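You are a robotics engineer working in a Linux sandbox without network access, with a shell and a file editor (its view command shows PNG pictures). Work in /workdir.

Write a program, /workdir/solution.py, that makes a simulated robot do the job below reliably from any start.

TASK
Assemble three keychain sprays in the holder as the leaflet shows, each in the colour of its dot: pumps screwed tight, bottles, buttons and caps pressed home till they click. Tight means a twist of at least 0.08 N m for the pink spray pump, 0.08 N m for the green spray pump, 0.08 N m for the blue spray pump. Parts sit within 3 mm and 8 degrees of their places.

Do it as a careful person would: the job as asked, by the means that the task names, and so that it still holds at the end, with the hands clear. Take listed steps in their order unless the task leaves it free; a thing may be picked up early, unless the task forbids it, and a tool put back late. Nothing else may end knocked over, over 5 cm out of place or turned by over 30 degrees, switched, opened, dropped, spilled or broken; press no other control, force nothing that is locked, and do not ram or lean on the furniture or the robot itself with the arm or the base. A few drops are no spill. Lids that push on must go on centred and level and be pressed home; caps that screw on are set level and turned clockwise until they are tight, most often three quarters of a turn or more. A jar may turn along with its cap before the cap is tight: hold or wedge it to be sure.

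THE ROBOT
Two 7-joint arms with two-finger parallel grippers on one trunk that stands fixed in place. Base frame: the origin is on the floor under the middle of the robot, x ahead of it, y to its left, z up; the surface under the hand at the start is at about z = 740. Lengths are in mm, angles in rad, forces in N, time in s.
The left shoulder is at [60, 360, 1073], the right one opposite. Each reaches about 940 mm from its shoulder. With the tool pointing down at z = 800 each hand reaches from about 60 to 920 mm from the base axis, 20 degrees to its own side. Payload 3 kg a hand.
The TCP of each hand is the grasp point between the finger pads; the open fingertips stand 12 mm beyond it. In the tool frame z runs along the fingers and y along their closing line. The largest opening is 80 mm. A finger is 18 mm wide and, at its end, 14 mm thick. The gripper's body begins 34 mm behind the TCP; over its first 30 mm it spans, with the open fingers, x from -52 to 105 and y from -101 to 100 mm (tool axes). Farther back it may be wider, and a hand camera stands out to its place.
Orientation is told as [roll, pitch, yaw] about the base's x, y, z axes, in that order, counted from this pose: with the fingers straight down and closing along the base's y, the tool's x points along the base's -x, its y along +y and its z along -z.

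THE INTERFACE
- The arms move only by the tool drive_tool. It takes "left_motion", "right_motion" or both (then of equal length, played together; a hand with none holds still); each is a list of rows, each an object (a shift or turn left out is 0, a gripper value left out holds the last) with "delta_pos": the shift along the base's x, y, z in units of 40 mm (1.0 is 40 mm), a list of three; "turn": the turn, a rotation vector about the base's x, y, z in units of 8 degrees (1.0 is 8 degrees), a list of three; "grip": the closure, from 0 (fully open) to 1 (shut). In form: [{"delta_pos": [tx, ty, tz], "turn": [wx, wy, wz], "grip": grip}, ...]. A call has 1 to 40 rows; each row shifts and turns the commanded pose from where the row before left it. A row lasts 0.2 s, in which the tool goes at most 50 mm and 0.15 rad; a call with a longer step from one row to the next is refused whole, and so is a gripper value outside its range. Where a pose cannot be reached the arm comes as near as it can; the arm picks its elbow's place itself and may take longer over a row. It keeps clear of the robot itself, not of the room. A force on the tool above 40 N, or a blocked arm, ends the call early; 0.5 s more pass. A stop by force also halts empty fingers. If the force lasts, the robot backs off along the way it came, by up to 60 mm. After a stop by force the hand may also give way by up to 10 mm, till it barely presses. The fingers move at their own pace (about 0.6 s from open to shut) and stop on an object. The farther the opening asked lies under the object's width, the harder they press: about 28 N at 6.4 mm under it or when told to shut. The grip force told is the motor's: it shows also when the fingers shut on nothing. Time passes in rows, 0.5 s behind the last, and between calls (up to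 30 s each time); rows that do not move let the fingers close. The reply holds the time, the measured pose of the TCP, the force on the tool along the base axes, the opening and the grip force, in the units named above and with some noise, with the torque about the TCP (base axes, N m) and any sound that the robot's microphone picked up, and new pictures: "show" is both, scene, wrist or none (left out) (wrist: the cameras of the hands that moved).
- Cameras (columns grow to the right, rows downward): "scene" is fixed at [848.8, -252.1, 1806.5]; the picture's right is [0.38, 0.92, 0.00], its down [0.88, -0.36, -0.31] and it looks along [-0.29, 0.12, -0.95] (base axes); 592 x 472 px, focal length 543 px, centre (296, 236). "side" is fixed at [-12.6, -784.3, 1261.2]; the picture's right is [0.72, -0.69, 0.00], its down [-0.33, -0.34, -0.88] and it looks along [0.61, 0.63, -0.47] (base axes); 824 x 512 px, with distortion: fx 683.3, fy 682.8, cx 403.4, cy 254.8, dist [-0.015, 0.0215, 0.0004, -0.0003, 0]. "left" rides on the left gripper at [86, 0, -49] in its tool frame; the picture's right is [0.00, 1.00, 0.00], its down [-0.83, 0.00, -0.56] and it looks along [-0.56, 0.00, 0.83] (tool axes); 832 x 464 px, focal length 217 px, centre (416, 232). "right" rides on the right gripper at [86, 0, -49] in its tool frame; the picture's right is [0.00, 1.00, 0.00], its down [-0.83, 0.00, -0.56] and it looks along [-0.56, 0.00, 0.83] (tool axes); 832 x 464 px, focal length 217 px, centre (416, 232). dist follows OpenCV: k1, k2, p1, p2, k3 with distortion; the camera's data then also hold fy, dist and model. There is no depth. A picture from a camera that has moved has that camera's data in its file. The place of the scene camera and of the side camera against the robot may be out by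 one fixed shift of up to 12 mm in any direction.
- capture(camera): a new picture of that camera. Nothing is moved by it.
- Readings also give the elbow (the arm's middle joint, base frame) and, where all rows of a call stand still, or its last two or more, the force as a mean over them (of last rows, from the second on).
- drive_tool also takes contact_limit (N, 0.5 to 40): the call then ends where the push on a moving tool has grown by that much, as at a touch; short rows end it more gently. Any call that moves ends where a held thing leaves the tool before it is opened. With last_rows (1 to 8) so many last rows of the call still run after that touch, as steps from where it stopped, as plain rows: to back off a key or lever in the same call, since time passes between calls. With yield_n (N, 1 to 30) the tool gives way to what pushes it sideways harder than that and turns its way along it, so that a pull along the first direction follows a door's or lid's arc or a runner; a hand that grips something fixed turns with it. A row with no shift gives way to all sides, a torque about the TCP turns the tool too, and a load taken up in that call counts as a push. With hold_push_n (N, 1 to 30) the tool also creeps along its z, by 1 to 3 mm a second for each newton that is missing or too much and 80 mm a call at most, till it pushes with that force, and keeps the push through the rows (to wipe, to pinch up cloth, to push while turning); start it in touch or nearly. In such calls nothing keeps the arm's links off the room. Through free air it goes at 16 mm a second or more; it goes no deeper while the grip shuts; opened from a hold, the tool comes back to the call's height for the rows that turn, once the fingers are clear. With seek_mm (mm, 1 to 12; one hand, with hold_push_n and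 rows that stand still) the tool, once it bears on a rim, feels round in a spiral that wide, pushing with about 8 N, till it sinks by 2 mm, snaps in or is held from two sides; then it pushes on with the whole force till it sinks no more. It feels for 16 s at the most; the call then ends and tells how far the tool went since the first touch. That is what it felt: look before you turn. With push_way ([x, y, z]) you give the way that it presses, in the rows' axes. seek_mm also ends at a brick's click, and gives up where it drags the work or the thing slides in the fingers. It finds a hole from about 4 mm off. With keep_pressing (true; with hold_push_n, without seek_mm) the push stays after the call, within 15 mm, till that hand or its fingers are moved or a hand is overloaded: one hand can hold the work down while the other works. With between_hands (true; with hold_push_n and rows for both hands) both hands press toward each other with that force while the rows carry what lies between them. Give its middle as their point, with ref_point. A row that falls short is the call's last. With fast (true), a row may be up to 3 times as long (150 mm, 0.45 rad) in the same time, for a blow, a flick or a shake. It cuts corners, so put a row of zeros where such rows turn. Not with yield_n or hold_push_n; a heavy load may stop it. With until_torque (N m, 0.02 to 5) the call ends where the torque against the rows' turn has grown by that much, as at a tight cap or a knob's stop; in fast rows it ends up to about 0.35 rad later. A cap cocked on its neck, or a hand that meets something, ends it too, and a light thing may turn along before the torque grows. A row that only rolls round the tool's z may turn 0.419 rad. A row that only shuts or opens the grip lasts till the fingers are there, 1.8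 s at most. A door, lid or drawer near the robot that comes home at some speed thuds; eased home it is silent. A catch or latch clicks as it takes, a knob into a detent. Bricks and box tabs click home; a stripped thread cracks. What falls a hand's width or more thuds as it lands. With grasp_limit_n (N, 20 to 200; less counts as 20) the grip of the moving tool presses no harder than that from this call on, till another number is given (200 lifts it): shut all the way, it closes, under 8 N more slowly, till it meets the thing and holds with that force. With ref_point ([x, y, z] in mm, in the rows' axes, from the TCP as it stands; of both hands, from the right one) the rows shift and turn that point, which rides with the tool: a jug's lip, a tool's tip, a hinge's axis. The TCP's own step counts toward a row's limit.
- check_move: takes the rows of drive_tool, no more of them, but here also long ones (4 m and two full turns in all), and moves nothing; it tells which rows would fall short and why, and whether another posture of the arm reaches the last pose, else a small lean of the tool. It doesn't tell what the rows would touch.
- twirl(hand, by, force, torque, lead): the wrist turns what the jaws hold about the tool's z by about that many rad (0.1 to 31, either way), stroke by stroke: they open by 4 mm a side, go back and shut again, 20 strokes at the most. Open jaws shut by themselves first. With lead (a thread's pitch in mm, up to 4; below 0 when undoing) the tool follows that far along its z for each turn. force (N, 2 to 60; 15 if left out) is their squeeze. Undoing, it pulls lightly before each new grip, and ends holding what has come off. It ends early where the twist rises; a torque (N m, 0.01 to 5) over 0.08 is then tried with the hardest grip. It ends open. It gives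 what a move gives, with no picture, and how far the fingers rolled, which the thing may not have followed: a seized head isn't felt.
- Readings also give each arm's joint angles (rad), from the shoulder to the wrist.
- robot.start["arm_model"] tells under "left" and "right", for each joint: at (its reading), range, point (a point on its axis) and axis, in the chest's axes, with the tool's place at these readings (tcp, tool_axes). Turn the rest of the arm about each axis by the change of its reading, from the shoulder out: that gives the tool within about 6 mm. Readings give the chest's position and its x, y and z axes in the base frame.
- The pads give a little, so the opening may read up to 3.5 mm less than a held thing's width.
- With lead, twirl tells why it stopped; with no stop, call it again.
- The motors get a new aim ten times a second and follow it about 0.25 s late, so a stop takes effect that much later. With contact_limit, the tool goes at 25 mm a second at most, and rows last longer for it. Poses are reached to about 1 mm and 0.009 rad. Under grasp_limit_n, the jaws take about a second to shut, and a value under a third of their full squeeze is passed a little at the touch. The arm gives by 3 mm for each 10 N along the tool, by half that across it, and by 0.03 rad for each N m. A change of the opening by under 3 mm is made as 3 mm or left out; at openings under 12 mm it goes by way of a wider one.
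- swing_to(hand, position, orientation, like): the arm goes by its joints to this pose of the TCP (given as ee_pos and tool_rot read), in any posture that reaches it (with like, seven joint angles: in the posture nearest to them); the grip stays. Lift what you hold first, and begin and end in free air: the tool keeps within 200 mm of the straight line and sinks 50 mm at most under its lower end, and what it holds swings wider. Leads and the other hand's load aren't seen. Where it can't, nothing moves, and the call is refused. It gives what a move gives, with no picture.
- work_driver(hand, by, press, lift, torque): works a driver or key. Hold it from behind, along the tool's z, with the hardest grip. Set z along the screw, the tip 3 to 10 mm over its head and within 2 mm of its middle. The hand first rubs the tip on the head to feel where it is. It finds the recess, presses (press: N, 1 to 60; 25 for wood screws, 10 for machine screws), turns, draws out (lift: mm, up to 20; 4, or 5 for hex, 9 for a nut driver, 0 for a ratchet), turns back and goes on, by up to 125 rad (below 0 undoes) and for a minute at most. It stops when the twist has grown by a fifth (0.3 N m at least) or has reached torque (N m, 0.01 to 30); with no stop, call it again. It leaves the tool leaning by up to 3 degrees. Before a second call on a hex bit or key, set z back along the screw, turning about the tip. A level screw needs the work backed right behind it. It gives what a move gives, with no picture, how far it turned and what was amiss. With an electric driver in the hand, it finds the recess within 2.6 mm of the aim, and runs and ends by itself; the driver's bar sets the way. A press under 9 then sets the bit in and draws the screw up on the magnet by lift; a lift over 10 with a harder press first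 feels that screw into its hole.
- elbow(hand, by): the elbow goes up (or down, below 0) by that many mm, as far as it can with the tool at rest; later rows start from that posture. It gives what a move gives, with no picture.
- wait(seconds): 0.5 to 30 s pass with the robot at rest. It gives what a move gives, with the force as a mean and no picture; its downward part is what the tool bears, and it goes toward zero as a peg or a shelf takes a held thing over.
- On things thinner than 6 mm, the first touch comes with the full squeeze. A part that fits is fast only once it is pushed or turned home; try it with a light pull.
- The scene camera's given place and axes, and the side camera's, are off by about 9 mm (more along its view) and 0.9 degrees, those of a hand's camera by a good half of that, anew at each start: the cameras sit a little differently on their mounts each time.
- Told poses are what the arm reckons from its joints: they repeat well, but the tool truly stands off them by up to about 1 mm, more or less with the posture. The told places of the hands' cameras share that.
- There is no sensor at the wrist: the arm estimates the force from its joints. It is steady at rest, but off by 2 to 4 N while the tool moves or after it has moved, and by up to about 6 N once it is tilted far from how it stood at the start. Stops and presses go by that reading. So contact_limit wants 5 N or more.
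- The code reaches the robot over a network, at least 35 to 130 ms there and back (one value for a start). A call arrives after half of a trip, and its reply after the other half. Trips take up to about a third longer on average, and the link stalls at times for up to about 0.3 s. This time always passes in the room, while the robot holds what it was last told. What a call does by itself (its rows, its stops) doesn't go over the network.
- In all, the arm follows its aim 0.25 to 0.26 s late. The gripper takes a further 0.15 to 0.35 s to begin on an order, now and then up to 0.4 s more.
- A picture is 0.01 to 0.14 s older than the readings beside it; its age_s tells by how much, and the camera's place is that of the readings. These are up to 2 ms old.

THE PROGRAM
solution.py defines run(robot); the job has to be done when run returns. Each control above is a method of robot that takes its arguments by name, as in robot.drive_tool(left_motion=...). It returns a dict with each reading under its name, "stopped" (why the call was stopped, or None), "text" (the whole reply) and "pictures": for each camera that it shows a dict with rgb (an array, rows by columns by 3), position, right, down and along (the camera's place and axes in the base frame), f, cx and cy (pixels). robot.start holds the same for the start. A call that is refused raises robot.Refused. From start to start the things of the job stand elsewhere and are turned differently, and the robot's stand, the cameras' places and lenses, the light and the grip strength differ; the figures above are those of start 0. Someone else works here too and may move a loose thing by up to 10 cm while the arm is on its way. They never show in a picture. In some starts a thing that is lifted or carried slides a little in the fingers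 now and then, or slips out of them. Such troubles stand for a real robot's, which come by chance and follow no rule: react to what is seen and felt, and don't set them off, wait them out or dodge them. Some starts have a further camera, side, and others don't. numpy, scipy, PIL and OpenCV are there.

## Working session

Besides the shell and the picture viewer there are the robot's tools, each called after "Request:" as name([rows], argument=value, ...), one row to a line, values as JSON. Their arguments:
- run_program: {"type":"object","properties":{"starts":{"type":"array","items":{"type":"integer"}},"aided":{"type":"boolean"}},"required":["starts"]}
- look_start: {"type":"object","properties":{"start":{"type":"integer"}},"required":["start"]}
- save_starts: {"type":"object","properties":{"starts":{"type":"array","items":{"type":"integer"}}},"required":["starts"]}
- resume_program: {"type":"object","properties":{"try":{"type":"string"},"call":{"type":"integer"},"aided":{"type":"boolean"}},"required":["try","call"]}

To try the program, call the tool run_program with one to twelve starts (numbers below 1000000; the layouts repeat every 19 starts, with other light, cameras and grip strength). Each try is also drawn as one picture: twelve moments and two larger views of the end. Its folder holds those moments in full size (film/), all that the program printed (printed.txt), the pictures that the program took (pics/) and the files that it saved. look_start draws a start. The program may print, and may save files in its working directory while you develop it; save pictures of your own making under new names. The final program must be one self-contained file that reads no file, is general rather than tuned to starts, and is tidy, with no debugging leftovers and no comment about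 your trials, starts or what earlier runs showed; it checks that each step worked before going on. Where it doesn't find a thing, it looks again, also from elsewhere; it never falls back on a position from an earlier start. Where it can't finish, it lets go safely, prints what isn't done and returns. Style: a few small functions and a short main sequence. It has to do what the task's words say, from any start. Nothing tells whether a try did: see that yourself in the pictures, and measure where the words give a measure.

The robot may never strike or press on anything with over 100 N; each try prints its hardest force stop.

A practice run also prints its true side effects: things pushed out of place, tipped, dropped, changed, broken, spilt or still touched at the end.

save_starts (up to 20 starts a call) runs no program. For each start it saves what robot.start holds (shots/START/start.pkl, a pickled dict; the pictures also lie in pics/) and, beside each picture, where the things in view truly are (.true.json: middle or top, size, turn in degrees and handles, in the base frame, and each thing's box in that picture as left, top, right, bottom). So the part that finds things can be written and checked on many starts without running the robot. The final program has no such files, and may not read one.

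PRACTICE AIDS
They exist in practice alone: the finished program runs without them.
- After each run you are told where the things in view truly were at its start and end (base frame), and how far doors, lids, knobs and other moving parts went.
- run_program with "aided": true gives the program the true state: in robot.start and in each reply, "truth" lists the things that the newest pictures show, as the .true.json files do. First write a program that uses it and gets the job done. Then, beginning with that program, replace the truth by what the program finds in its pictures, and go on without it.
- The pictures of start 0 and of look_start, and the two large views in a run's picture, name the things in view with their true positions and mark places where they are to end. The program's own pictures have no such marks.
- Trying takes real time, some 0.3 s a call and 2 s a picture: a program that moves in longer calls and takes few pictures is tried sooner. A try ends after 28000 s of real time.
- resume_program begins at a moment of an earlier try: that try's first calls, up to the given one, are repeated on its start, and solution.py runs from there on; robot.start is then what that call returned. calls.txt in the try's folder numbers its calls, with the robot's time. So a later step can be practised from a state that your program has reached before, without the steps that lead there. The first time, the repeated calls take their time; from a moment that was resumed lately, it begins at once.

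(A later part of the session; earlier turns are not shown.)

View /tmp/v.png

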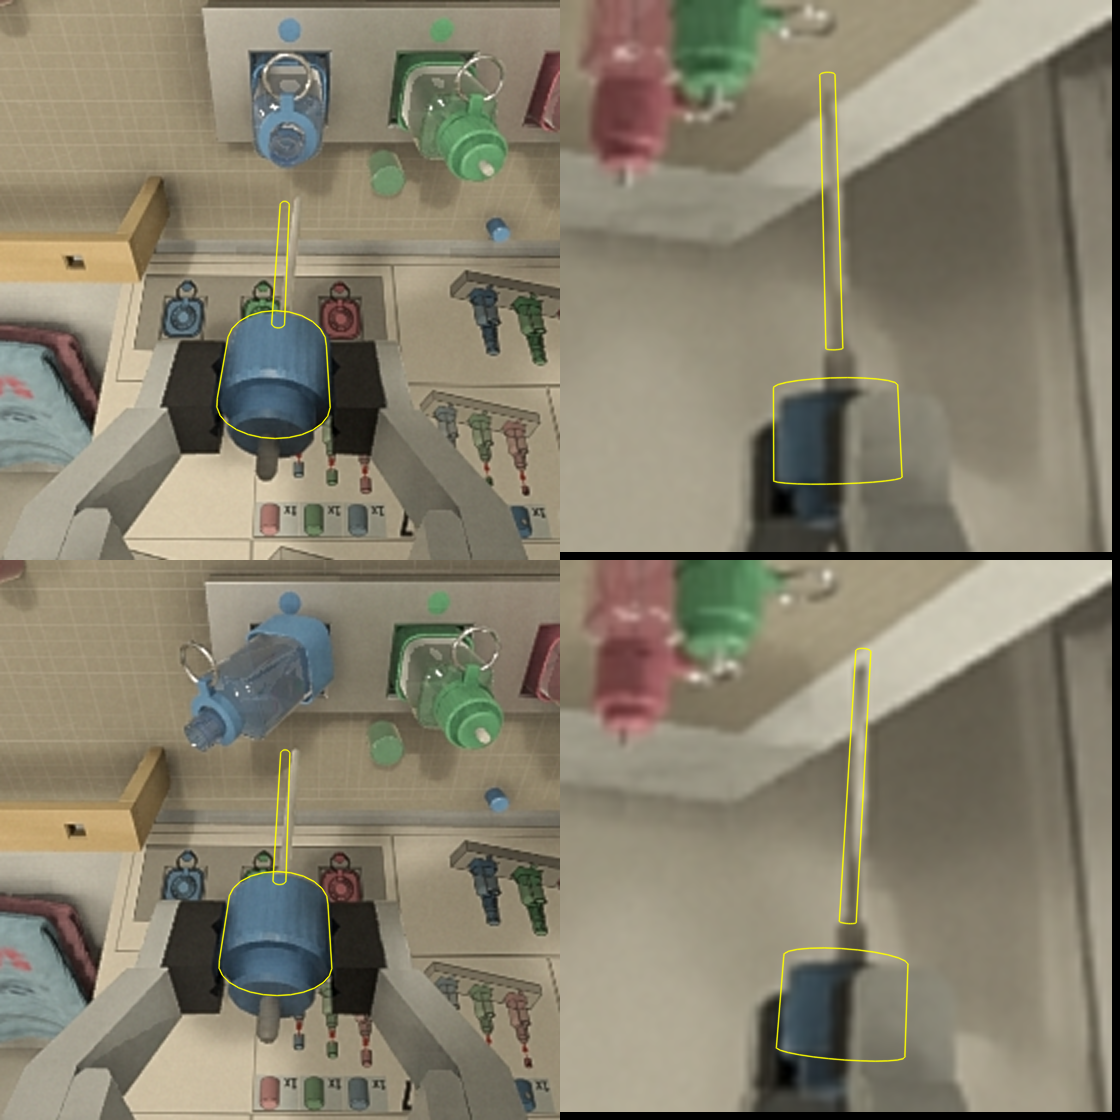

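```bash
cd /workdir; wc -l src/*.py; cat src/g_look.py
```

```text
  129 src/a_geom.py
   87 src/b_model.py
  152 src/c_view.py
  238 src/d_arm.py
  228 src/d_parts.py
  149 src/e_bench.py
  179 src/f_grasp.py
  208 src/g_look.py
  390 src/h_work.py
 1760 total


# ------------------------------------------------------------------ looking closely

def resting(kind, T):
    """The pose, turned about the part's middle, in which it would lie still on a level surface."""
    ways = [spin(z=round(heading(T[2]) / 90) * 90 if kind.square else heading(T[2]))[:3, 0]] * (kind is not COLLAR)
    ways += [(0, 0, 1)] * (kind is not PUMP) + [(0, 0, -1)] * (kind not in (PUMP, BOTTLE))
    up = T[:3, :3] @ max(ways, key=T[2, :3].dot)
    axis = np.cross(up, (0, 0, 1))
    return pose(T[:3, 3], axis / (norm(axis) + 1e-9) * angle(up, (0, 0, 1))) @ shift(*-T[:3, 3]) @ T


def settle(bench, part, views):
    """Fit the part to the views as lying flat on the mat or the table, where it nearly does."""
    kind = part.kind
    if not kind.square and abs(part.pose[2, 2]) < 0.8:
        part.pose = part.pose @ spin(z=heading(part.pose[2]))
    level = resting(kind, part.pose)
    if norm(turn_between(part.pose, level)) < min(12, 4 + 50 / kind.solids[0].half[2]):
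        bottom = apply(level, corners(kind.solids[0]))[:, 2].min()
        drop = min([bottom - s.pose[2, 3] - s.half[2] for s in bench.floor], key=abs)
        part.pose = shift(z=-drop * (drop < 3)) @ level
        fit(part, views, bench.round(part), slack=(9, 9, 0.01 if drop < 3 else 9, 0.01, 0.01, 9), reaches=(4, 3))


def viewpoints(arm, part, views):
    """Poses of the tool from which its camera has a close view of the part that is unlike those taken; best first."""
    middle = part.pose[:3, 3]
    points, blockers = apply(part.pose, corners(part.kind.solids[0])[::3]), [s for _, s in arm.bench.round(part)]
    options = []
    for yaw, height, back in product(range(0, 360, 20), (40, 70, 100, 135), (0, 45, -45)):
        tool = shift(*middle) @ spin(z=yaw) @ shift(-back, 0, height + part.kind.width / 2) @ DOWN
        way = (tool @ arm.mount)[:3, 3] - middle
        alike = sum(np.exp(-(angle(way, view.eye - middle) / 50) ** 2) for view in views)
        hidden = in_the_way(points, middle + way, blockers).any(0).mean()
        options.append((norm(way) / 50 + 3 * alike + 4 * hidden + arm.bother(tool) + (back < 0), tool))
    return [tool for _, tool in sorted(options, key=first)]


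def side_views(arm):
    """A picture by the other arm of the held part, from the side on which a swivel in the fingers shows; or none."""
    other, lower_end, views = arm.bench.other(arm), apply(arm.tool @ inv(arm.hold), (0, 0, -20)), []
    yaws = [heading(arm.tool[:3, 1]) + side + aside for aside in (25, -25, 0) for side in (0, 180)]
    tools = [pose(lower_end, (0, 0, yaw)) @ shift(-back, 0, height) @ spin(y=-lean) @ DOWN
             for back, height, lean in ((170, 45, 25), (200, 70, 25), (250, 70, 0)) for yaw in yaws]
    with suppress(NoWay):
        views.append(view_from(other, sorted(tools, key=lambda tool: other.side * (lower_end - tool[:3, 3])[1] > 20)))
    other.park()
    return views


def is_there(bench, part, views):
    """Whether the part's colour shows where the views see the inside of its main piece."""
    points, blockers = apply(part.pose, 0.75 * corners(part.kind.solids[0])), [s for _, s in bench.round(part)]
    labels = np.concatenate([view.labels_at(view.project(points))[view.sees(points, blockers)] for view in views])
    return len(labels) < 10 or np.mean(labels == COLOURS.index(part.colour)) > 0.55


def clings(arm, part):
    """Whether a seated bottle fails to show midway between the open fingers."""
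    found = Part(part.kind, part.colour, part.pose)
    share = fit(found, [arm.look()], arm.bench.round(part), slack=(1, 1, 0.5, 3, 3, 1))
    return share < 0.3 or abs(apply(inv(arm.tool) @ found.pose, part.kind.solids[1].pose[:3, 3])[1]) > 3.5


def aligned(bench, part, view):
    """The part's pose, shifted across a view till it matches that one picture."""
    others, part, view = bench.round(part), Part(part.kind, part.colour, part.pose), copy(view)
    view.hand = []
    fit(part, [view], others, slack=(1, 1, 0.1, 0.1, 0.1, 0.1), axes=view.camera[:3, :3], reaches=(3, 3))
    return part.pose


def hollow(bench, part, views):
    """How sure the views are (-1 to 1) that a cup's open end is where its pose has it, and not at its other end."""
    end, hole, lip = part.kind.mouth
    ring = spin(z=np.arange(0, 360, 30))[:, :3, 0]
    ring /= np.abs(ring).max(1, keepdims=True) ** (0.8 * part.kind.square)
    total = weight = 0
    for view, sign in product(views, (1, -1)):
        T = aligned(bench, part, view)
        points = apply(T, np.array([ring * r + (0, 0, sign * end) for r in (lip, hole, 0.65 * hole, 0.3 * hole)]))
        facing = np.cos(np.radians(angle(view.eye - points[0].mean(0), sign * end * T[:3, 2])))
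        if facing > 0.4 and view.sees(points.reshape(-1, 3), [s for _, s in bench.round(part)]).all():
            light = np.log(view.sample(view.project(points)).mean(-1) + 8)
            darker = (np.quantile(light[0], 0.3) - np.quantile(light[1:], 0.12)) / 0.13
            uneven = np.ptp(np.quantile(light[1:], (0.1, 0.9))) / 0.065     # a cap is too clear to be dark inside
            total += sign * facing * np.clip((uneven if part.kind is CAP else darker) - 1, -1, 1)
            weight += facing
    return total / (weight + 0.5)


def nozzle(bench, part, view):
    """How far from its x a button's pale nozzle shows in a view, and how well the view faces it (0 if hidden)."""
    T = aligned(bench, part, view)
    turns = heading(apply(inv(T), view.eye)) + np.arange(-70, 71, 2)
    rich = view.richness(apply(T @ spin(z=turns), [(6.7, 0, z) for z in np.arange(-5, 3.5, 0.75)]), part.colour)
    rich = ndimage.uniform_filter(np.clip(rich / np.quantile(rich, 0.7), 0, 1), 3)
    paler = rich[:, 1:-6] - rich[:, 6:-1]
    paler = paler[:, np.argmax(np.maximum(paler - 0.5 * paler.max(), 0).sum(0))]
    spots = ndimage.label(paler > 0.5 * paler.max())[0]
    spot = spots == spots[np.argmax(paler)]
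    turn = np.average(turns[spot], weights=np.clip(paler[spot] / paler.max() - 0.5, 1e-9, 0.25))
    return turn, (paler.max() > 0.5 and not spot[[0, -1]].any()) * np.cos(np.radians(turn - turns.mean()))


def key_ring(part, view):
    """How far from its x a collar's tab and bright wire ring show in a view."""
    turns, rim = np.arange(-80, 81), spin(z=np.arange(-140, 141, 10))[:, :3, 0]

    def colours(points):
        return view.sample(view.project(apply(part.pose @ spin(z=turns), points)))

    rings = []
    for sag in range(-4, 5):
        inner, wire, outer = [np.log(colours(rim * radius + (28, 0, sag)).min(-1) + 8) for radius in (8, 10, 12)]
        rings.append(np.clip(np.minimum(wire - inner, wire - outer) / 0.25, -0.3, 1).mean(1))
    strips = np.array([colours([(x, y, 2) for x in (14, 16, 18)]).mean(1) @ TINTS[part.colour]
                       for y in (-4.5, -1.5, 1.5, 4.5)])
    tab = (strips[1:3].min(0) - strips[[0, 3]].mean(0)) / max(strips.max(), 1)
    return turns[np.argmax(np.max(rings, axis=0) + 0.7 * tab)]


def locate(bench, part, views):
    """Fit the part to close views, and tell whether it is there."""
    middle, starts = part.pose[:3, 3], [part.pose]
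    if part.kind in (BUTTON, CAP):
        starts += [shift(*middle)] + [pose(middle, (0, 0, yaw)) @ spin(y=90) for yaw in range(0, 180, 30)]
    share, part.pose = max([match(part, T, views, bench.round(part)) for T in starts], key=first)
    settle(bench, part, views)
    return share > 0.4 and is_there(bench, part, views)


def orient(arm, part, views):
    """Settle which end of a cup is its top, and where an upright button's nozzle points; tell whether that is sure.

    A standing cap is taken to be the right way up; if it is not, that is felt when it is fitted.
    """
    bench = arm.bench
    while part.kind.mouth:
        sure = part.pose[2, 2] if part.kind is CAP and abs(part.pose[2, 2]) > 0.7 else hollow(bench, part, views)
        part.pose = part.pose @ spin(x=180 * (sure < 0))
        if abs(sure) > 0.4:
            if part.kind is not BUTTON or part.pose[2, 2] < 0.7:
                break
            turn, seen = max((nozzle(bench, part, view) for view in views), key=itemgetter(1))
            if seen:
                part.pose = part.pose @ spin(z=turn)
                break
        if len(views) == 7:
            return part.kind is CAP
        views.append(view_from(arm, viewpoints(arm, part, views)))
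        if not locate(bench, part, views):
            raise Trouble(f'the {part} has been moved')
    return True


def inspect(arm, part):
    """Measure from close by how the part lies, following it if it has been moved, and return the views."""
    bench = arm.bench
    bench.other(arm).park()
    for _ in range(2):
        views = []
        for _ in range(2):
            views.append(view_from(arm, viewpoints(arm, part, views)))
        if locate(bench, part, views):
            return views
        part.pose = None
        search(bench, views)
        if part.pose is None:
            break
    raise Trouble(f'the {part} is not where it was')


def along_tube(T, axis, view):
    """A pump's pose, swivelled about an axis till its tube lies where a view shows it."""
    middle = T[:3, 3]
    poses = pose(middle, np.outer(np.arange(-15, 15.5, 0.5), axis)) @ shift(*-middle) @ T
    scores = tube_scores([(view, [], [])], middle, poses[:, :3, 2])
    return poses[int(np.median(np.flatnonzero(scores > 0.85 * scores.max())))] if scores.max() > 0.3 else T


def measure_hold(arm, views):
    """Measure how the part sits in the fingers, in which it may have slid or swivelled; tell how far it has moved."""
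    kind, tool, others, results = arm.part.kind, arm.tool, arm.bench.round(arm.part), []
    for view in views:
        view.hand = view.hand + moved(tool, fingers(arm.width))
    ray = apply(inv(tool), views[0].eye) - inv(arm.hold)[:3, 3]
    axes = (tool @ spin(y=np.degrees(np.arctan2(ray[0], ray[2]))))[:3, :3]
    for swivel, sunk in product((0, 12, -12, 24, -24), (0, 6)):
        held = Part(kind, arm.part.colour, tool @ shift(z=sunk) @ spin(y=swivel) @ inv(arm.hold))
        if kind is COLLAR:
            held.pose = variants(held, views, others)[0][0]
        share = fit(held, views, others, (4, 0.8, 4 if views[1:] else 0.6, 0.2, 2, 0.2), axes, (9, 7, 5, 3, 3))
        results.append((share - abs(swivel) / 120 - sunk / 60, held.pose))
    share, held.pose = max(results, key=first)
    if share < 0.2:
        raise Trouble(f'the {held} does not show in the hand')
    if kind is PUMP and arm.width > 2 * TUBE and views[1:]:
        held.pose = along_tube(held.pose, tool[:3, 1], views[-1])
    if kind is COLLAR:
        fit(held, views, others, (0.5, 0.5, 0.5, 0.2, 0.2, 9), tool[:3, :3], (4, 3))
    points = hull(*kind.solids)
    slide = norm(apply(held.pose, points) - apply(tool @ inv(arm.hold), points), axis=1).max()
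    if slide > 3 or views[1:]:
        arm.hold = inv(held.pose) @ tool
    return slide
```

```bash
cd /workdir; cat src/h_work.py
```

```text
# ------------------------------------------------------------------ handling a part

def clear_of_floor(arm):
    """Where the fingertips are very low, feel for the floor and keep just over it, so that they do not rub on it."""
    if room([arm.tool], arm.width, arm.bench.floor, 2) < 2:
        arm.line(shift(z=-8) @ arm.tool, 10, contact_limit=6)
        arm.line(shift(z=1) @ arm.tool)


def close_in(arm, goal):
    """Bring the open hand round a part, gently, and give up if it meets something on the way."""
    arm.line(goal @ shift(z=-APPROACH + 12))
    if not arm.creep(goal):
        raise Trouble(f'the {arm.name} hand met something')
    clear_of_floor(arm)


def bring_out(arm, way):
    """Carry the part just taken into the open; if it catches on something or the arm falls short, put it back."""
    way, part = [arm.tool] + way, arm.part
    arm.line(way[1], 70)
    for done, T in enumerate(way[2:], 2):
        if not arm.creep(T):
            for back in way[:done][::-1]:
                arm.creep(back)
            arm.let_go()
            raise Trouble(f'the {part} could not be brought out')


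def take(arm, part, grasp, views):
    """Pick the part up, after a last look from just over it."""
    bench = arm.bench
    bench.other(arm).park()
    arm.grip(grasp.opening)
    arm.swing(part.pose @ grasp.reach @ shift(z=-APPROACH))
    view = arm.look()
    if not is_there(bench, part, [view]):
        raise Trouble(f'the {part} has been moved')
    settle(bench, part, views + [view])
    tool = part.pose @ grasp.reach
    way = way_out(arm, part, tool, grasp)
    close_in(arm, tool)
    width = TUBE if grasp.use == 'pass' and part.kind is PUMP else part.kind.width
    x, _, z = apply(inv(tool), arm.tool[:3, 3])
    arm.pinch(part, grasp.hold @ shift(x, 0, z), *((0, grasp.opening - 5) if grasp.use == 'move' else (width, width)))
    bring_out(arm, way or [tool @ shift(z=-14), tool @ shift(z=-APPROACH)])


def hand_over(giver):
    """Pass the held part to the other hand, which takes it from its top."""
    part, taker = giver.part, giver.bench.other(giver)
    for _ in range(3):
        place = meeting(giver, part, giver.hold)
        if place is None:
            raise Trouble(f'there is no room to pass the {part} on')
        give, hold = place
        giver.swing(give)
        taker.grip(part.kind.width + 10)
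        taker.swing(give @ inv(giver.hold) @ hold @ shift(z=-APPROACH - 10))
        if measure_hold(giver, [giver.look(), taker.look()]) < 5:
            break
        taker.park()
    hold = (meeting(giver, part, giver.hold) or place)[1]
    goal = giver.tool @ inv(giver.hold) @ hold
    close_in(taker, goal)
    taker.pinch(part, hold @ shift(z=(inv(goal) @ taker.tool)[2, 3]), part.kind.width, part.kind.width)
    giver.let_go()
    for arm in giver, taker:
        arm.line(arm.tool @ shift(z=-APPROACH))
    giver.park()
    return taker


def handy(bench, part, where):
    """Whether the part, lying so, could be taken squarely when its turn comes and the stacks have grown."""
    poses = [other.pose for other in bench.parts]
    for other in bench.parts:
        if KINDS.index(other.kind) <= KINDS.index(part.kind):
            other.pose = where if other is part else bench.seat(other)
    possible = any(plans(bench, part, [grasp for grasp in square_options(bench, part) if grasp.cost < 5]))
    for other, T in zip(bench.parts, poses):
        other.pose = T
    return possible


def free_places(arm):
    """Poses in which the held part could rest on the mat, the roomiest first."""
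    bench, kind = arm.bench, arm.part.kind
    spots = apply(bench.origin, np.mgrid[-130:50:15, -360:361:15, -19:-18].reshape(3, -1).T)
    tall = bench.screens + [s for part in bench.parts for s in moved(bench.seat(part), part.kind.solids)]
    merit = (np.minimum(distance(spots + (0, 0, 10), bench.things()), 70) + 0.4 * np.minimum(distance(spots, tall), 110)
             - 0.04 * np.abs(spots[:, 1] - arm.side * 170))
    attitudes = [resting(kind, T @ inv(arm.hold)) for T in (arm.tool, DOWN)] + [spin(y=45) @ DOWN @ inv(arm.hold)]
    for attitude in attitudes:
        attitude[:3, 3] = 0
        points, left = apply(attitude, skin(kind.solids, 3)), merit.copy()
        lifted = shift(*-(points.min(0) + points.max(0))[:2] / 2, -points[:, 2].min()) @ attitude
        for _ in range(6 * ((attitude @ arm.hold)[2, 2] < -0.55)):
            spot = spots[np.argmax(left)]
            left[norm(spots - spot, axis=1) < 50] = -np.inf
            poses = shift(*spot) @ spin(z=np.arange(0, 360, 30)) @ lifted
            yield from sorted(poses, key=lambda T: arm.bother(T @ arm.hold) - 0.5 * T[0, 2])


def has_room(arm, where, margin):
    """Whether the held part can be lowered straight to a pose, and the hand then be drawn back."""
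    way, things, opening = shift(z=np.arange(4, 60, 11)) @ where, arm.bench.things(), min(arm.width + 12, 80)
    return (gap_to(apply(way, skin(arm.part.kind.solids, 5)), things).min() > margin and
            room(way @ arm.hold, opening, things) > 0.6 * margin and
            can_reach(arm, arm.part, way[0] @ arm.hold, opening))


def over_free_place(arm):
    """Bring the held part over a free spot, if possible one from which it can be taken well; return its pose there."""
    def places(margin):
        return islice((T for T in free_places(arm) if has_room(arm, T, margin)), 16)

    roomy = list(places(12))
    for where in chain((T for T in roomy if handy(arm.bench, arm.part, T)), roomy, places(4)):
        with suppress(NoWay):
            arm.swing(shift(z=55) @ where @ arm.hold)
            return where
    raise Trouble(f'there is no room to put the {arm.part} down')


def set_down(arm):
    goal = over_free_place(arm) @ arm.hold
    arm.line(shift(z=20) @ goal)
    lower(arm, goal, 1.5)
    where = arm.tool @ inv(arm.hold)
    clear_of_floor(arm)
    arm.part.pose = where
    arm.let_go()
    arm.line(arm.tool @ shift(z=-APPROACH))


def pick(bench, part, squarely=True):
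    """Measure the part and take it, or else a neighbour that is in the way: the arm, and what its grasp is good for."""
    arm = bench.nearest_arms(part)[0]
    views = inspect(arm, part)
    for options in [square_options] * (squarely and orient(arm, part, views)) + [loose_options]:
        for taker, grasp in islice(plans(bench, part, options(bench, part)), 8):
            with suppress(NoWay):
                take(taker, part, grasp, views)
                return taker, grasp.use
    loose = [other for other in bench.parts if other is not part and not other.fitted and other.pose is not None]
    if not (squarely and loose):
        raise Trouble(f'there is no way to take the {part}')
    return pick(bench, min(loose, key=lambda other: distance(part.pose[None, :3, 3], other.solids())[0]), False)


def fetch(bench, part):
    """Get the part into a hand that holds it from its top, and return that arm."""
    for _ in range(5):
        arm, use = pick(bench, part)
        if use != 'move':
            return hand_over(arm) if use == 'pass' else arm
        set_down(arm)
    raise Trouble(f'the {part} could not be brought upright')


# ------------------------------------------------------------------ fitting a part

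TORQUE = 0.14       # N m, well over what counts as tight
PITCH, THREAD = 3, 6


def lower(arm, goal, beyond=5):
    """Lower the hand till it touches, and tell how far over the goal it then is."""
    if (arm.tool - goal)[2, 3] < 14 or not arm.line(shift(z=12) @ goal, 25, contact_limit=6):
        arm.line(shift(z=-beyond) @ goal, 10, contact_limit=6)
    return (arm.tool - goal)[2, 3]


def push(arm, force):
    arm.drive([{}] * 6, hold_push_n=force, push_way=[0, 0, -1])


def press(arm, clicks, forces):
    """Push down harder and harder till there has been a click, and tell whether there has."""
    for force in forces:
        if arm.bench.clicks == clicks:
            push(arm, force)
    return arm.bench.clicks > clicks


def feel_in(arm, goal):
    """Lower the part onto its seat and press it; on a rim, feel round, then try a little aside. Tell if it is on."""
    kind, clicks = arm.part.kind, arm.bench.clicks

    def on_rim():
        return (arm.tool - goal)[2, 3] > kind.rim and arm.bench.clicks == clicks

    for x, y in ((0, 0), (1.7, 0), (-1.7, 0), (0, 1.7), (0, -1.7), (3.4, 0), (-3.4, 0)):
        aim = shift(*goal[:2, :2] @ (x, y)) @ goal
        if x or y:
            arm.line(shift(z=4 + max(0, kind.rim + 2 - (arm.tool - goal)[2, 3])) @ arm.tool, 30)
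            arm.line(shift(z=(arm.tool - goal)[2, 3]) @ aim, 30)
        if lower(arm, aim) < 30 and on_rim() and not (x or y):
            push(arm, 8)
            if on_rim():
                arm.drive([{}] * 3, hold_push_n=8, seek_mm=4)
        if not on_rim() and (press(arm, clicks, kind.pushes) or kind not in (BUTTON, CAP)):
            return True
    return False


def put_on(arm):
    """Bring the held part over its stack, see how it sits in the fingers, and tell whether it then goes on."""
    bench, part = arm.bench, arm.part
    stack = [s for other in bench.under(part) for s in other.solids()]
    rise = hull(bench.screens[0], *stack)[:, 2].max() - hull(*moved(bench.seat(part), part.kind.solids))[:, 2].min()

    def goal():
        seat = best_seat(arm, part, arm.hold)
        if seat is None:
            raise Trouble(f'the {part} cannot be brought to its seat')
        return seat @ arm.hold

    arm.swing(shift(z=rise + 35) @ goal())
    for _ in range(2):
        view = arm.look()
        measure_hold(arm, [view] + (side_views(arm) if part.kind in (BOTTLE, PUMP) else []))
        track_holder(bench, [view])
        arm.swing(shift(z=rise + 12) @ (aim := goal()))
        if feel_in(arm, aim):
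            return True
        arm.line(shift(z=rise + 35) @ aim, 60)
    return False


def press_with_fingertips(arm, part):
    """Press the top of a stack, and tell whether it has clicked or is right down."""
    top = hull(*part.solids())[:, 2].max()
    goal, clicks = shift(*part.pose[:2, 3], top + 12) @ spin(z=heading(-arm.tool[:3, 0])) @ DOWN, arm.bench.clicks
    arm.grip(0)
    arm.line(shift(z=15) @ goal)
    lower(arm, goal)
    home = press(arm, clicks, (12, *BOTTLE.pushes)) or (arm.tool - goal)[2, 3] < 1
    arm.line(shift(z=45) @ goal)
    return home


def peel_off(arm, part):
    """A bottle's wall may cling to an open pad, which would lift it; rolling the hand both ways frees it."""
    here = shift(z=2) @ arm.tool
    for roll in (15, 18, 20):
        if not clings(arm, part):
            break
        arm.follow([arm.reading('joint angles')], here)
        for turn in (roll, -roll, 0):
            arm.line(here @ spin(z=turn))


def screw_tight(arm, part):
    """Grip the pump anew, upright, and turn it till it is tight and down its thread; if it won't go, undo it again."""
    goal = shift(*part.pose[:2, 3], part.pose[2, 3] + part.kind.tips + 12) @ spin(z=heading(-arm.tool[:3, 0])) @ DOWN
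    arm.line(shift(z=THREAD) @ goal, 30)
    reply = arm.call('twirl', hand=arm.name, by=31, force=20, torque=TORQUE, lead=PITCH)
    if 'twist' in (reply['stopped'] or '') and reply['fingers rolled'] > 1.6 * np.pi * THREAD / PITCH:
        return True
    arm.call('twirl', hand=arm.name, by=-16, force=30, lead=-PITCH)
    arm.grip(part.kind.width + 12)
    return False


def check_seat(arm, part):
    view = arm.look()
    track_holder(arm.bench, [view])
    part.pose = arm.bench.seat(part)
    if not is_there(arm.bench, part, [view]):
        raise Trouble(f'the {part} is not on its seat')


def bearing(arm, part):
    """How far from the dot a seated collar's ring or button's nozzle points; a quarter turn if it is hidden."""
    view = arm.look()
    if part.kind is COLLAR:
        return key_ring(part, view)
    turn, seen = nozzle(arm.bench, part, view)
    return turn if seen else 90


def turn_to_dot(arm, part):
    """Turn a seated collar or button to the dot; going a little too far and back leaves the stack straight."""
    def tool(turn=0, height=0):
        return part.pose @ from_top(part.kind.tips + height, 180 + turn)

    arm.grip(part.kind.width + 12)
    arm.swing(tool(height=50))
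    for _ in range(8):
        arm.line(tool(height=20))
        turn = bearing(arm, part)
        if abs(turn) < 4:
            break
        close_in(arm, tool(turn / 2))
        arm.grip(0)
        arm.line(tool(-turn / 2 - 2 * np.sign(turn)))
        arm.line(tool(-turn / 2))
        arm.let_go()
    else:
        print(f'Not done: the {part} was not seen to point at its dot')
    arm.line(tool(height=50))


def turn_over(arm):
    """Take the held part to be upside down, and let the other hand take it by its lower end."""
    arm.hold = spin(x=180) @ arm.hold
    return hand_over(arm)


def fit_part(arm):
    """Put the held part on its stack and make it fast; press again while a click is missing or has been undone."""
    bench, part, clicks = arm.bench, arm.part, arm.bench.clicks
    if not (put_on(arm) or part.kind is CAP and put_on(arm := turn_over(arm))):
        raise Trouble(f'the {part} does not go on')
    arm.let_go()
    part.pose = bench.seat(part)
    if part.kind is BOTTLE:
        peel_off(arm, part)
    part.fast = screw_tight(arm, part) if part.kind is PUMP else bench.clicks > clicks
    arm.line(shift(z=50) @ arm.tool)
    earlier_clicks = sum(bool(other.fitted and other.kind.pushes) for other in bench.parts)
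    if part.kind.pushes and bench.clicks - bench.pops <= earlier_clicks:
        part.fast |= press_with_fingertips(arm, part)
    if not part.fast and (part.kind.pushes or part.kind is PUMP):
        raise Trouble(f'the {part} is not fast')
    check_seat(arm, part)
    if part.kind.faces_dot:
        turn_to_dot(arm, part)
    elif part.kind is PUMP:     # the screwing may have turned the collar
        turn_to_dot(arm, bench.under(part)[-1])
    part.fitted = True


# ------------------------------------------------------------------ the job

def back_off(arm):
    """Free the hand: draw it back along its fingers, put down what it holds, and park it."""
    if arm.part is None and arm.width < 12:
        arm.grip(14)
    if room([arm.tool], arm.width, arm.bench.obstacles(arm), 30) < 30:
        arm.line(arm.tool @ shift(z=-APPROACH - 15), 60)
    if arm.part:
        set_down(arm)
    arm.park()


def next_step(bench):
    """Clear one part out of a corner that the stacks would shut, or else fit the next one."""
    loose = [part for part in bench.parts if not part.fitted]
    due = [part for part in loose if part.kind is loose[0].kind and part.pose is not None]
    if not due:
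        raise Trouble(f'the {loose[0]} was not found')
    for part in loose:
        if part.pose is not None and part.chances:
            part.chances -= 1
            if not handy(bench, part, part.pose):
                set_down(pick(bench, part, squarely=False)[0])
            part.chances = 0
    part = next((part for part in due if any(plans(bench, part, square_options(bench, part)))), due[0])
    fit_part(fetch(bench, part))


def attempt(bench, step, *arguments):
    try:
        step(*arguments)
    except (Trouble, bench.robot.Refused, ValueError) as trouble:
        print(f'Trouble: {trouble}')


def assemble(bench):
    survey(bench)
    for _ in range(2 * len(bench.parts)):
        if not all(part.fitted for part in bench.parts):
            next_step(bench)


def run(robot):
    bench = Bench(robot)
    for _ in range(20):
        if not any(arm.part for arm in bench.arms):
            attempt(bench, assemble, bench)
        for arm in sorted(bench.arms, key=lambda arm: arm.part is not None):
            attempt(bench, back_off, arm)
        if all(part.fitted for part in bench.parts):
            return
    print('Not done:', ', '.join(str(part) for part in bench.parts if not part.fitted))
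```

```bash
cd /workdir; cat src/a_geom.py src/b_model.py src/c_view.py
```

```text
"""Assemble three keychain sprays in their holder.

The hand cameras find the holder and the parts. Each part is picked with a grasp that is
checked against a model of the bench, turned upright (by way of the other hand if it lies),
and fitted by touch. Lengths are in mm, angles in degrees unless a name says otherwise.
"""
from collections import namedtuple
from contextlib import suppress
from copy import copy
from dataclasses import dataclass
from functools import cache
from itertools import chain, islice, pairwise, permutations, product
from operator import itemgetter

import cv2
import numpy as np
from scipy import ndimage
from scipy.optimize import least_squares
from scipy.spatial.transform import Rotation

# ------------------------------------------------------------------ geometry

Solid = namedtuple('Solid', 'pose half radius')     # a box with its four upright edges rounded
inv, norm, first = np.linalg.inv, np.linalg.norm, itemgetter(0)


def pose(place=(0, 0, 0), turn=(0, 0, 0)):
    """A 4 x 4 pose from a place and a rotation vector, or many from many."""
    T = np.tile(np.eye(4), np.broadcast(place, turn).shape[:-1] + (1, 1))
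    T[..., :3, :3], T[..., :3, 3] = Rotation.from_rotvec(np.radians(turn)).as_matrix(), place
    return T


def shift(x=0, y=0, z=0):
    return pose(np.stack(np.broadcast_arrays(x, y, z), -1))


def spin(x=0, y=0, z=0):
    return pose(turn=np.stack(np.broadcast_arrays(x, y, z), -1))


def apply(T, points):
    return np.asarray(points) @ T[..., :3, :3].swapaxes(-1, -2) + (T[:3, 3] if T.ndim == 2 else T[:, None, :3, 3])


def turn_between(A, B):
    """The rotation vector, in base axes, that turns pose A as pose B is turned."""
    return np.degrees(Rotation.from_matrix(B[:3, :3] @ A[:3, :3].T).as_rotvec())


def angle(a, b):
    return np.degrees(np.arccos(np.clip(np.dot(a, b) / norm(a) / norm(b), -1, 1)))


def heading(way):
    return np.degrees(np.arctan2(way[1], way[0]))


def box(x, y, z, radius=0):
    spans = np.array([x, y, z], float)
    return Solid(pose(spans.mean(1)), np.ptp(spans, axis=1) / 2, radius)


def post(diameter, z, x=0, y=0):
    r = diameter / 2
    return box((x - r, x + r), (y - r, y + r), z, r)


def moved(T, solids):
    return [s._replace(pose=T @ s.pose) for s in solids]


def distance(points, solids):
    """The distance of each point from the nearest solid, below zero inside it."""
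    nearest = np.full(points.shape[:-1], np.inf)
    for T, half, radius in solids:
        x, y, z = np.moveaxis(np.abs((points - T[:3, 3]) @ T[:3, :3]) - (half - (radius, radius, 0)), -1, 0)
        side = np.sqrt(np.maximum(x, 0) ** 2 + np.maximum(y, 0) ** 2) + np.minimum(np.maximum(x, y), 0) - radius
        gap = np.sqrt(np.maximum(side, 0) ** 2 + np.maximum(z, 0) ** 2) + np.minimum(np.maximum(side, z), 0)
        nearest = np.minimum(nearest, gap)
    return nearest


def gap_to(points, solids, within=30):
    """The least distance of a cloud of points, or of each of many, from the solids; told only up to a limit."""
    gaps = np.full(points.shape[:-1], float(within))
    flat, nearest = np.ascontiguousarray(points.reshape(-1, 3).T), gaps.reshape(-1)
    low, high = flat.min(1), flat.max(1)
    for solid in solids:
        middle, reach = solid.pose[:3, 3], np.abs(solid.pose[:3, :3]) @ solid.half + within
        if (middle - reach < high).all() and (middle + reach > low).all():
            near = np.flatnonzero((np.abs(flat - middle[:, None]) < reach[:, None]).all(0))
            nearest[near] = np.minimum(nearest[near], distance(flat.T[near], [solid]))
    return gaps.min(-1)


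def corners(solid):
    """Points round both ends of a solid."""
    T, half, radius = solid
    a = np.radians(np.linspace(0, 90, 7 if radius else 1))
    quarter = half[:2] - radius + radius * np.c_[np.cos(a), np.sin(a)]
    ring = np.concatenate([quarter * signs for signs in product((-1, 1), repeat=2)])
    return apply(T, np.concatenate([np.c_[ring, np.full(len(ring), z)] for z in (-half[2], half[2])]))


def skin(solids, step):
    """Points about a step apart all over the solids."""
    clouds = []
    for T, half, radius in solids:
        grid = np.stack(np.meshgrid(*[np.linspace(-h, h, int(2 * h / step) + 2) for h in half]), -1).reshape(-1, 3)
        grid = grid[(np.abs(grid) > half - 1e-6).any(1)]
        core = np.clip(grid[:, :2], radius - half[:2], half[:2] - radius)
        out = grid[:, :2] - core
        grid[:, :2] = core + out * np.minimum(1, radius / (norm(out, axis=1, keepdims=True) + 1e-9))
        clouds.append(apply(T, grid))
    return np.concatenate(clouds)


def in_the_way(points, eye, solids, margin=1.0):
    """For each solid and each point, whether the point lies behind the solid, seen from the eye."""
    if not solids:
        return np.zeros((0, len(points)), bool)
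    T, half, radius = map(np.array, zip(*solids))
    start = (eye - T[:, None, :3, 3]) @ T[:, :3, :3]
    ray = (points - eye) @ T[:, :3, :3] + 1e-9
    reach = (half + margin - np.outer(radius, (0.1, 0.1, 0)))[:, None] * np.sign(ray)
    enter, leave = ((-reach - start) / ray).max(2), ((reach - start) / ray).min(2)
    return (enter < leave) & (leave > 0) & (enter < 0.985)


# ------------------------------------------------------------------ the bench, the parts, the hand

COLOURS = ('pink', 'green', 'blue')
HOLDER_TOP = 767
DOT_PITCH, DOT_SIZE, DOT_TO_POCKET = 80, 12, 33
TUBE = 3.3      # the width of a pump's tube

# The furniture, counted from the middle of the holder's top.
TABLE = box((-231, 516), (-548, 586), (-70, -27))
MAT = box((-165, 122), (-400, 401), (-27, -19))
WALL = box((-1000, 1000), (586, 700), (-800, 1200))
HOLDER = box((-43, 32), (-125, 125), (-19, 0))
RACK = [box((68.5, 98.5), (-380, -170), (42, 52.5)),
        box((68.5, 98.5), (-380, -370), (-19, 52)), box((68.5, 98.5), (-180, -170), (-19, 52))]
LEAFLET = moved(pose((146, 0, -27), (0, 30.4, 0)), [box((0, 40), (-209, 211), (0, 308))])
CLUTTER = [box((236, 480), (304, 520), (-27, 45), 15), box((255, 460), (320, 510), (45, 100), 40),    # a bin
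           box((228, 420), (-460, -276), (-27, 15)),                                                # shirts
           box((45, 700), (-1300, -550), (-800, 135))]                                              # a cabinet
POSTS = [post(d, (-19, top), -86, y) for y in (205, 275, 345) for d, top in ((20, -8), (12, -2))]


def hull(*solids):
    return np.concatenate([corners(solid) for solid in solids])


@dataclass(eq=False)
class Kind:
    """A kind of part. When it is fitted, its z points up and its x at the dot."""
    name: str
    solids: list
    shapes: list        # its coloured pieces, as they show in pictures
    seat: float         # its height over the holder when it is fitted
    rim: float          # from this high over its seat it has landed on a rim
    tips: float         # how far down its z the fingertips reach when they fit it
    split: float = 0    # how far up its z the fingers reach that pass it to the other hand
    mouth: tuple = ()   # a cup's open end: its place along z, and the radii of its hole and of its lip
    blur: float = 0.5   # how softly its colour ends at its outline
    squeeze: float = 200    # the hardest grip that it gets (N)
    pushes: tuple = ()      # the forces with which it is pressed, in turn, till it clicks (N)
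    square: bool = False
    faces_dot: bool = False

    @property
    def width(self):
        return 2 * self.solids[0].half[1]


BUMPER = Kind('bumper', [box((-20, 20), (-20, 20), (-11, 11), 9)],
              [hull(box((-19.5, 19.5), (-19.5, 19.5), (-10.5, 10.5), 10))],
              seat=2, rim=3.6, tips=2, mouth=(11, 14, 18.7), square=True)
BOTTLE = Kind('bottle', [box((-17, 17), (-17, 17), (-32, 30), 6), post(14, (30, 51))],
              [hull(box((-16.3, 16.3), (-16.3, 16.3), (-31.3, 24.5), 7), post(18, (30, 32))),
               hull(post(13.5, (30, 50.5)))],
              seat=25.5, rim=9, tips=7, split=-12, blur=1.2, squeeze=22, pushes=(18, 24, 30), square=True)
COLLAR = Kind('collar', [post(26, (-2.5, 2.5)), box((10, 21), (-3.5, 3.5), (-2, 2)), post(22, (-1.5, 1.5), 28)],
              [hull(post(26, (-2.5, 2.5))), hull(box((10, 21), (-3, 3), (-1.5, 1.5)))],
              seat=63, rim=6, tips=-3, faces_dot=True)
PUMP = Kind('pump', [post(24, (-8, 8)), post(18, (8, 14)), post(4, (14, 21)),
                     post(7, (-15, -8)), post(TUBE, (-71, -15))],
            [hull(post(24, (-7.5, 7.5))), hull(post(17.5, (8, 14)))], seat=73, rim=9, tips=-4, split=-23)
BUTTON = Kind('button', [post(13, (-6.5, 6.5))], [hull(post(13, (-6.5, 5.5)), post(11.5, (5.5, 6.5)))],
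              seat=94, rim=3.5, tips=-4, mouth=(-6.5, 1.5, 4.7), pushes=(12, 15), faces_dot=True)
CAP = Kind('cap', [post(22, (-12, 12))], [hull(post(21.5, (-12, 10)), post(18, (10, 12)))],
           seat=93, rim=4, tips=-2, mouth=(-12, 7, 10), blur=0.8, pushes=(12, 17))
KINDS = (BUMPER, BOTTLE, COLLAR, PUMP, BUTTON, CAP)

PALM = [box((-19, 19), (-102, 102), (-110, -34), 10), box((-27, 27), (-60, 60), (-110, -60), 20),
        box((-52, -19), (-16, 16), (-81, -44.5)),
        *moved(pose((88.5, 0, -64), (0, -34, 0)), [box((-12.5, 12.5), (-13, 13), (-13.5, 13.5))]),   # the camera
        *moved(pose((54, 0, -83), (0, -21, 0)), [box((-28, 28), (-7, 7), (-6, 6))]),                 # and its stalk
        post(90, (-260, -105)), box((-25, 25), (0, 90), (-155, -115))]
OPEN_PADS = [box((-9, 9), (40, 49.4), (-3.9, 12)), box((-9, 9), (-49.4, -40), (-3.9, 12))]
RESTING_ARM = box((-70, 330), (-125, 125), (-420, 35))
DOWN = spin(y=180)                                  # the tool points down, its camera toward the robot


def fingers(opening):
    w = opening / 2
    one = [box((-9, 9), (w, w + 14), (-5, 12)), box((-9, 9), (w + 2, w + 20), (-14, -5)),
           box((-10, 10), (w + 4, w + 26), (-34, -14))]
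    return one + moved(spin(z=180), one)


PALM_SKIN = np.concatenate([skin(PALM[:5], 8), skin(PALM[5:], 16)])
ROUGH_PALM, ROUGH_FINGERS = skin(PALM[:5], 14), skin(fingers(0.01), 9)


# ------------------------------------------------------------------ pictures

# For each colour: its way in the plane of log(red/green), log(blue/green), and how far out it begins.
HUES = {'pink': ((0.97, 0.24), 0.18), 'green': ((-0.88, -0.47), 0.15), 'blue': ((-0.65, 0.76), 0.135)}
# For each colour: weights of red, green and blue that give nothing on the mat and the table.
TINTS = {'pink': (1, -1.45, 0.45), 'green': (-1, 1.45, -0.45), 'blue': (-1, 0, 1)}


def camera_pose(picture):
    T = shift(*picture['position'])
    T[:3, :3] = Rotation.from_matrix(np.c_[picture['right'], picture['down'], picture['along']]).as_matrix()
    return T


class View:
    """A picture with its camera's pose, its colours labelled, and the hand that shows in it."""

    def __init__(self, picture, white=None):
        self.rgb, self.f = np.ascontiguousarray(picture['rgb']), picture['f']
        self.centre = np.array([picture['cx'], picture['cy']]) - 0.5
        self.camera = self.told = camera_pose(picture)
        self.tool, self.hand = None, []
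        logs = np.log(cv2.GaussianBlur(self.rgb.astype(np.float32), (0, 0), 0.7) + 4)
        chroma = logs[..., ::2] - logs[..., 1:2]
        if white is None:
            white = np.median(chroma[::4, ::4][logs[::4, ::4, 1] >= np.median(logs[::4, ::4, 1])], axis=0)
        self.white, self.gain = white, np.exp([-white[0], 0, -white[1]])
        chroma -= white
        self.labels = np.full(chroma.shape[:2], -1, np.int8)
        for colour, ((a, b), least) in HUES.items():
            out, aside = chroma @ np.float32([a, b]), chroma @ np.float32([-b, a])
            self.labels[(out > least) & (np.abs(aside) < 0.45 * out + 0.03)] = COLOURS.index(colour)
        self.labels[[0, -1]] = self.labels[:, [0, -1]] = -1

    @property
    def eye(self):
        return self.camera[:3, 3]

    def project(self, points, camera=None):
        q = apply(inv(self.camera if camera is None else camera), points)
        return q[..., :2] / np.maximum(q[..., 2:], 1) * self.f + self.centre

    def on_level(self, pixel, z):
        ray = self.camera[:3, :3] @ np.r_[(pixel - self.centre) / self.f, 1]
        return self.eye + ray * (z - self.eye[2]) / ray[2]

    def inside(self, pixels, margin=3):
        return ((pixels > margin) & (pixels < np.array(self.rgb.shape[1::-1]) - 1 - margin)).all(-1)

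    def sees(self, points, solids=()):
        return self.inside(self.project(points)) & ~in_the_way(points, self.eye, self.hand + list(solids)).any(0)

    def labels_at(self, pixels):
        at = np.int_(np.clip(pixels + 0.5, 0, np.array(self.labels.shape[::-1]) - 1))
        return self.labels[at[..., 1], at[..., 0]]

    def richness(self, points, colour):
        """How strongly the colour shows at an array of points."""
        logs = np.log(self.sample(self.project(points)) + 2)
        return (logs[..., ::2] - logs[..., 1:2]) @ HUES[colour][0]

    def sample(self, pixels):
        """The balanced colours at an array of pixels."""
        flat = np.float32(pixels).reshape(-1, *pixels.shape[-2:])
        return cv2.remap(self.rgb, flat, None, cv2.INTER_LINEAR).reshape(*pixels.shape[:-1], 3) * self.gain


def dot_spots(view, colour):
    """The middles of the dot-sized patches of a colour, taken to lie at the holder's height."""
    _, _, stats, centres = cv2.connectedComponentsWithStats(np.uint8(view.labels == COLOURS.index(colour)))
    spots = []
    for area, pixel in zip(stats[1:, 4], centres[1:]):
        place, right, down = [view.on_level(pixel + d, HOLDER_TOP) for d in ((0, 0), (1, 0), (0, 1))]
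        size = np.sqrt(area * norm(np.cross(right - place, down - place)) * 4 / np.pi)
        if area > 5 and 0.6 < size / DOT_SIZE < 1.45 and norm(place[:2]) < 1000:
            spots.append(place)
    return spots


def dot_row(view):
    """The holder's pose and its colours from right to left, if the view shows its three dots."""
    rows = []
    for row in product(*[dot_spots(view, colour) for colour in COLOURS]):
        a, b, c = sorted(row, key=lambda place: place[1])
        error = max(abs(norm(a - c) / 2 - DOT_PITCH) / 3, norm((a + c) / 2 - b))
        if error < 2.5 and angle(c - a, (0, 1, 0)) < 20:
            order = [COLOURS[i] for i in np.argsort(np.array(row)[:, 1])]
            rows.append((error, pose(b, (0, 0, heading(c - a) - 90)) @ shift(x=DOT_TO_POCKET), order))
    return min(rows, key=first)[1:] if rows else None


def dot_pixel(view, colour, expected, within, solids=()):
    """Where the middle of a dot lies in the picture, or None if the dot is not wholly in view."""
    place = min(dot_spots(view, colour), key=lambda spot: norm(spot - expected), default=None)
    if place is None or norm(place - expected) > within:
        return None
    offsets = np.stack(np.meshgrid(*[np.arange(-11, 11.5, 0.5)] * 2, [0]), -1)[:, :, 0]
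    out = norm(offsets, axis=-1)
    for _ in range(2):
        tint = view.sample(view.project(place + offsets)) @ TINTS[colour]
        inner, outer = np.median(tint[out < 3.5]), np.median(tint[out > 8.5])
        weight = np.clip(((tint - outer) / max(inner - outer, 1) - 0.2) / 0.6, 0, 1) * (out < 9.5) + 1e-9
        place = place + np.tensordot(weight, offsets) / weight.sum()
    size = np.sqrt(weight.sum() / np.pi)
    if abs(size / DOT_SIZE - 1) < 0.15 and view.sees(place + 0.7 * offsets[::11, ::11].reshape(-1, 3), solids).all():
        return view.project(place)


def shape_middle(pixels):
    moments = cv2.moments(cv2.convexHull(np.float32(pixels)))
    return np.array([moments['m10'], moments['m01']]) / moments['m00']


def pad_pixel(views, pad):
    """Where the middle of a black finger pad lies in the pictures."""
    u, v = np.int_(views[0].project(apply(views[0].tool, pad.pose[:3, 3])))
    grey = np.median([view.rgb[v - 50:v + 50, u - 45:u + 45].mean(-1) for view in views], axis=0)
    black = np.median(grey[45:55, 40:50])
    patches, _ = ndimage.label(ndimage.binary_opening(grey < black + 0.25 * (np.median(grey) - black), iterations=2))
    rows, columns = np.nonzero(patches == np.median(patches[45:55, 40:50]))
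    return np.array([columns.mean() + u - 45, rows.mean() + v - 50])


def calibrate(views, holder, dots):
    """How a hand camera sits on its mount and where its arm finds the holder, from the dots and the open pads."""
    def unpack(x):
        return pose(x[:3], x[3:6]), holder @ pose(x[6:9], (0, 0, x[9]))

    def errors(x):
        fix, found = unpack(x)
        misses = [view.project(apply(found, dots[colour]), view.told @ fix) - pixel for view, colour, pixel in seen]
        for pad, pixel in pads:
            outline = views[0].project(apply(views[0].tool, corners(pad)), views[0].told @ fix)
            misses.append(shape_middle(outline) - pixel)
        return np.r_[np.ravel(misses), x * (0.03, 0.03, 0.02, 0.3, 0.3, 0.3, 0, 0, 0.2, 0)]

    x, pads = np.zeros(10), []
    for within in (35, 6):
        seen = [(view, colour, dot_pixel(view, colour, apply(unpack(x)[1], dots[colour]), within))
                for view in views for colour in COLOURS]
        seen = [entry for entry in seen if entry[2] is not None]
        if len(seen) < 7:
            return None
        result = least_squares(lambda dx: errors(x + dx - 1), np.ones(10), loss='soft_l1', f_scale=0.3, diff_step=0.01)
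        x = x + result.x - 1
        for view in views:
            view.camera = view.told @ unpack(x)[0]
        pads = [(pad, pad_pixel(views, pad)) for pad in OPEN_PADS]
    return unpack(x)
```

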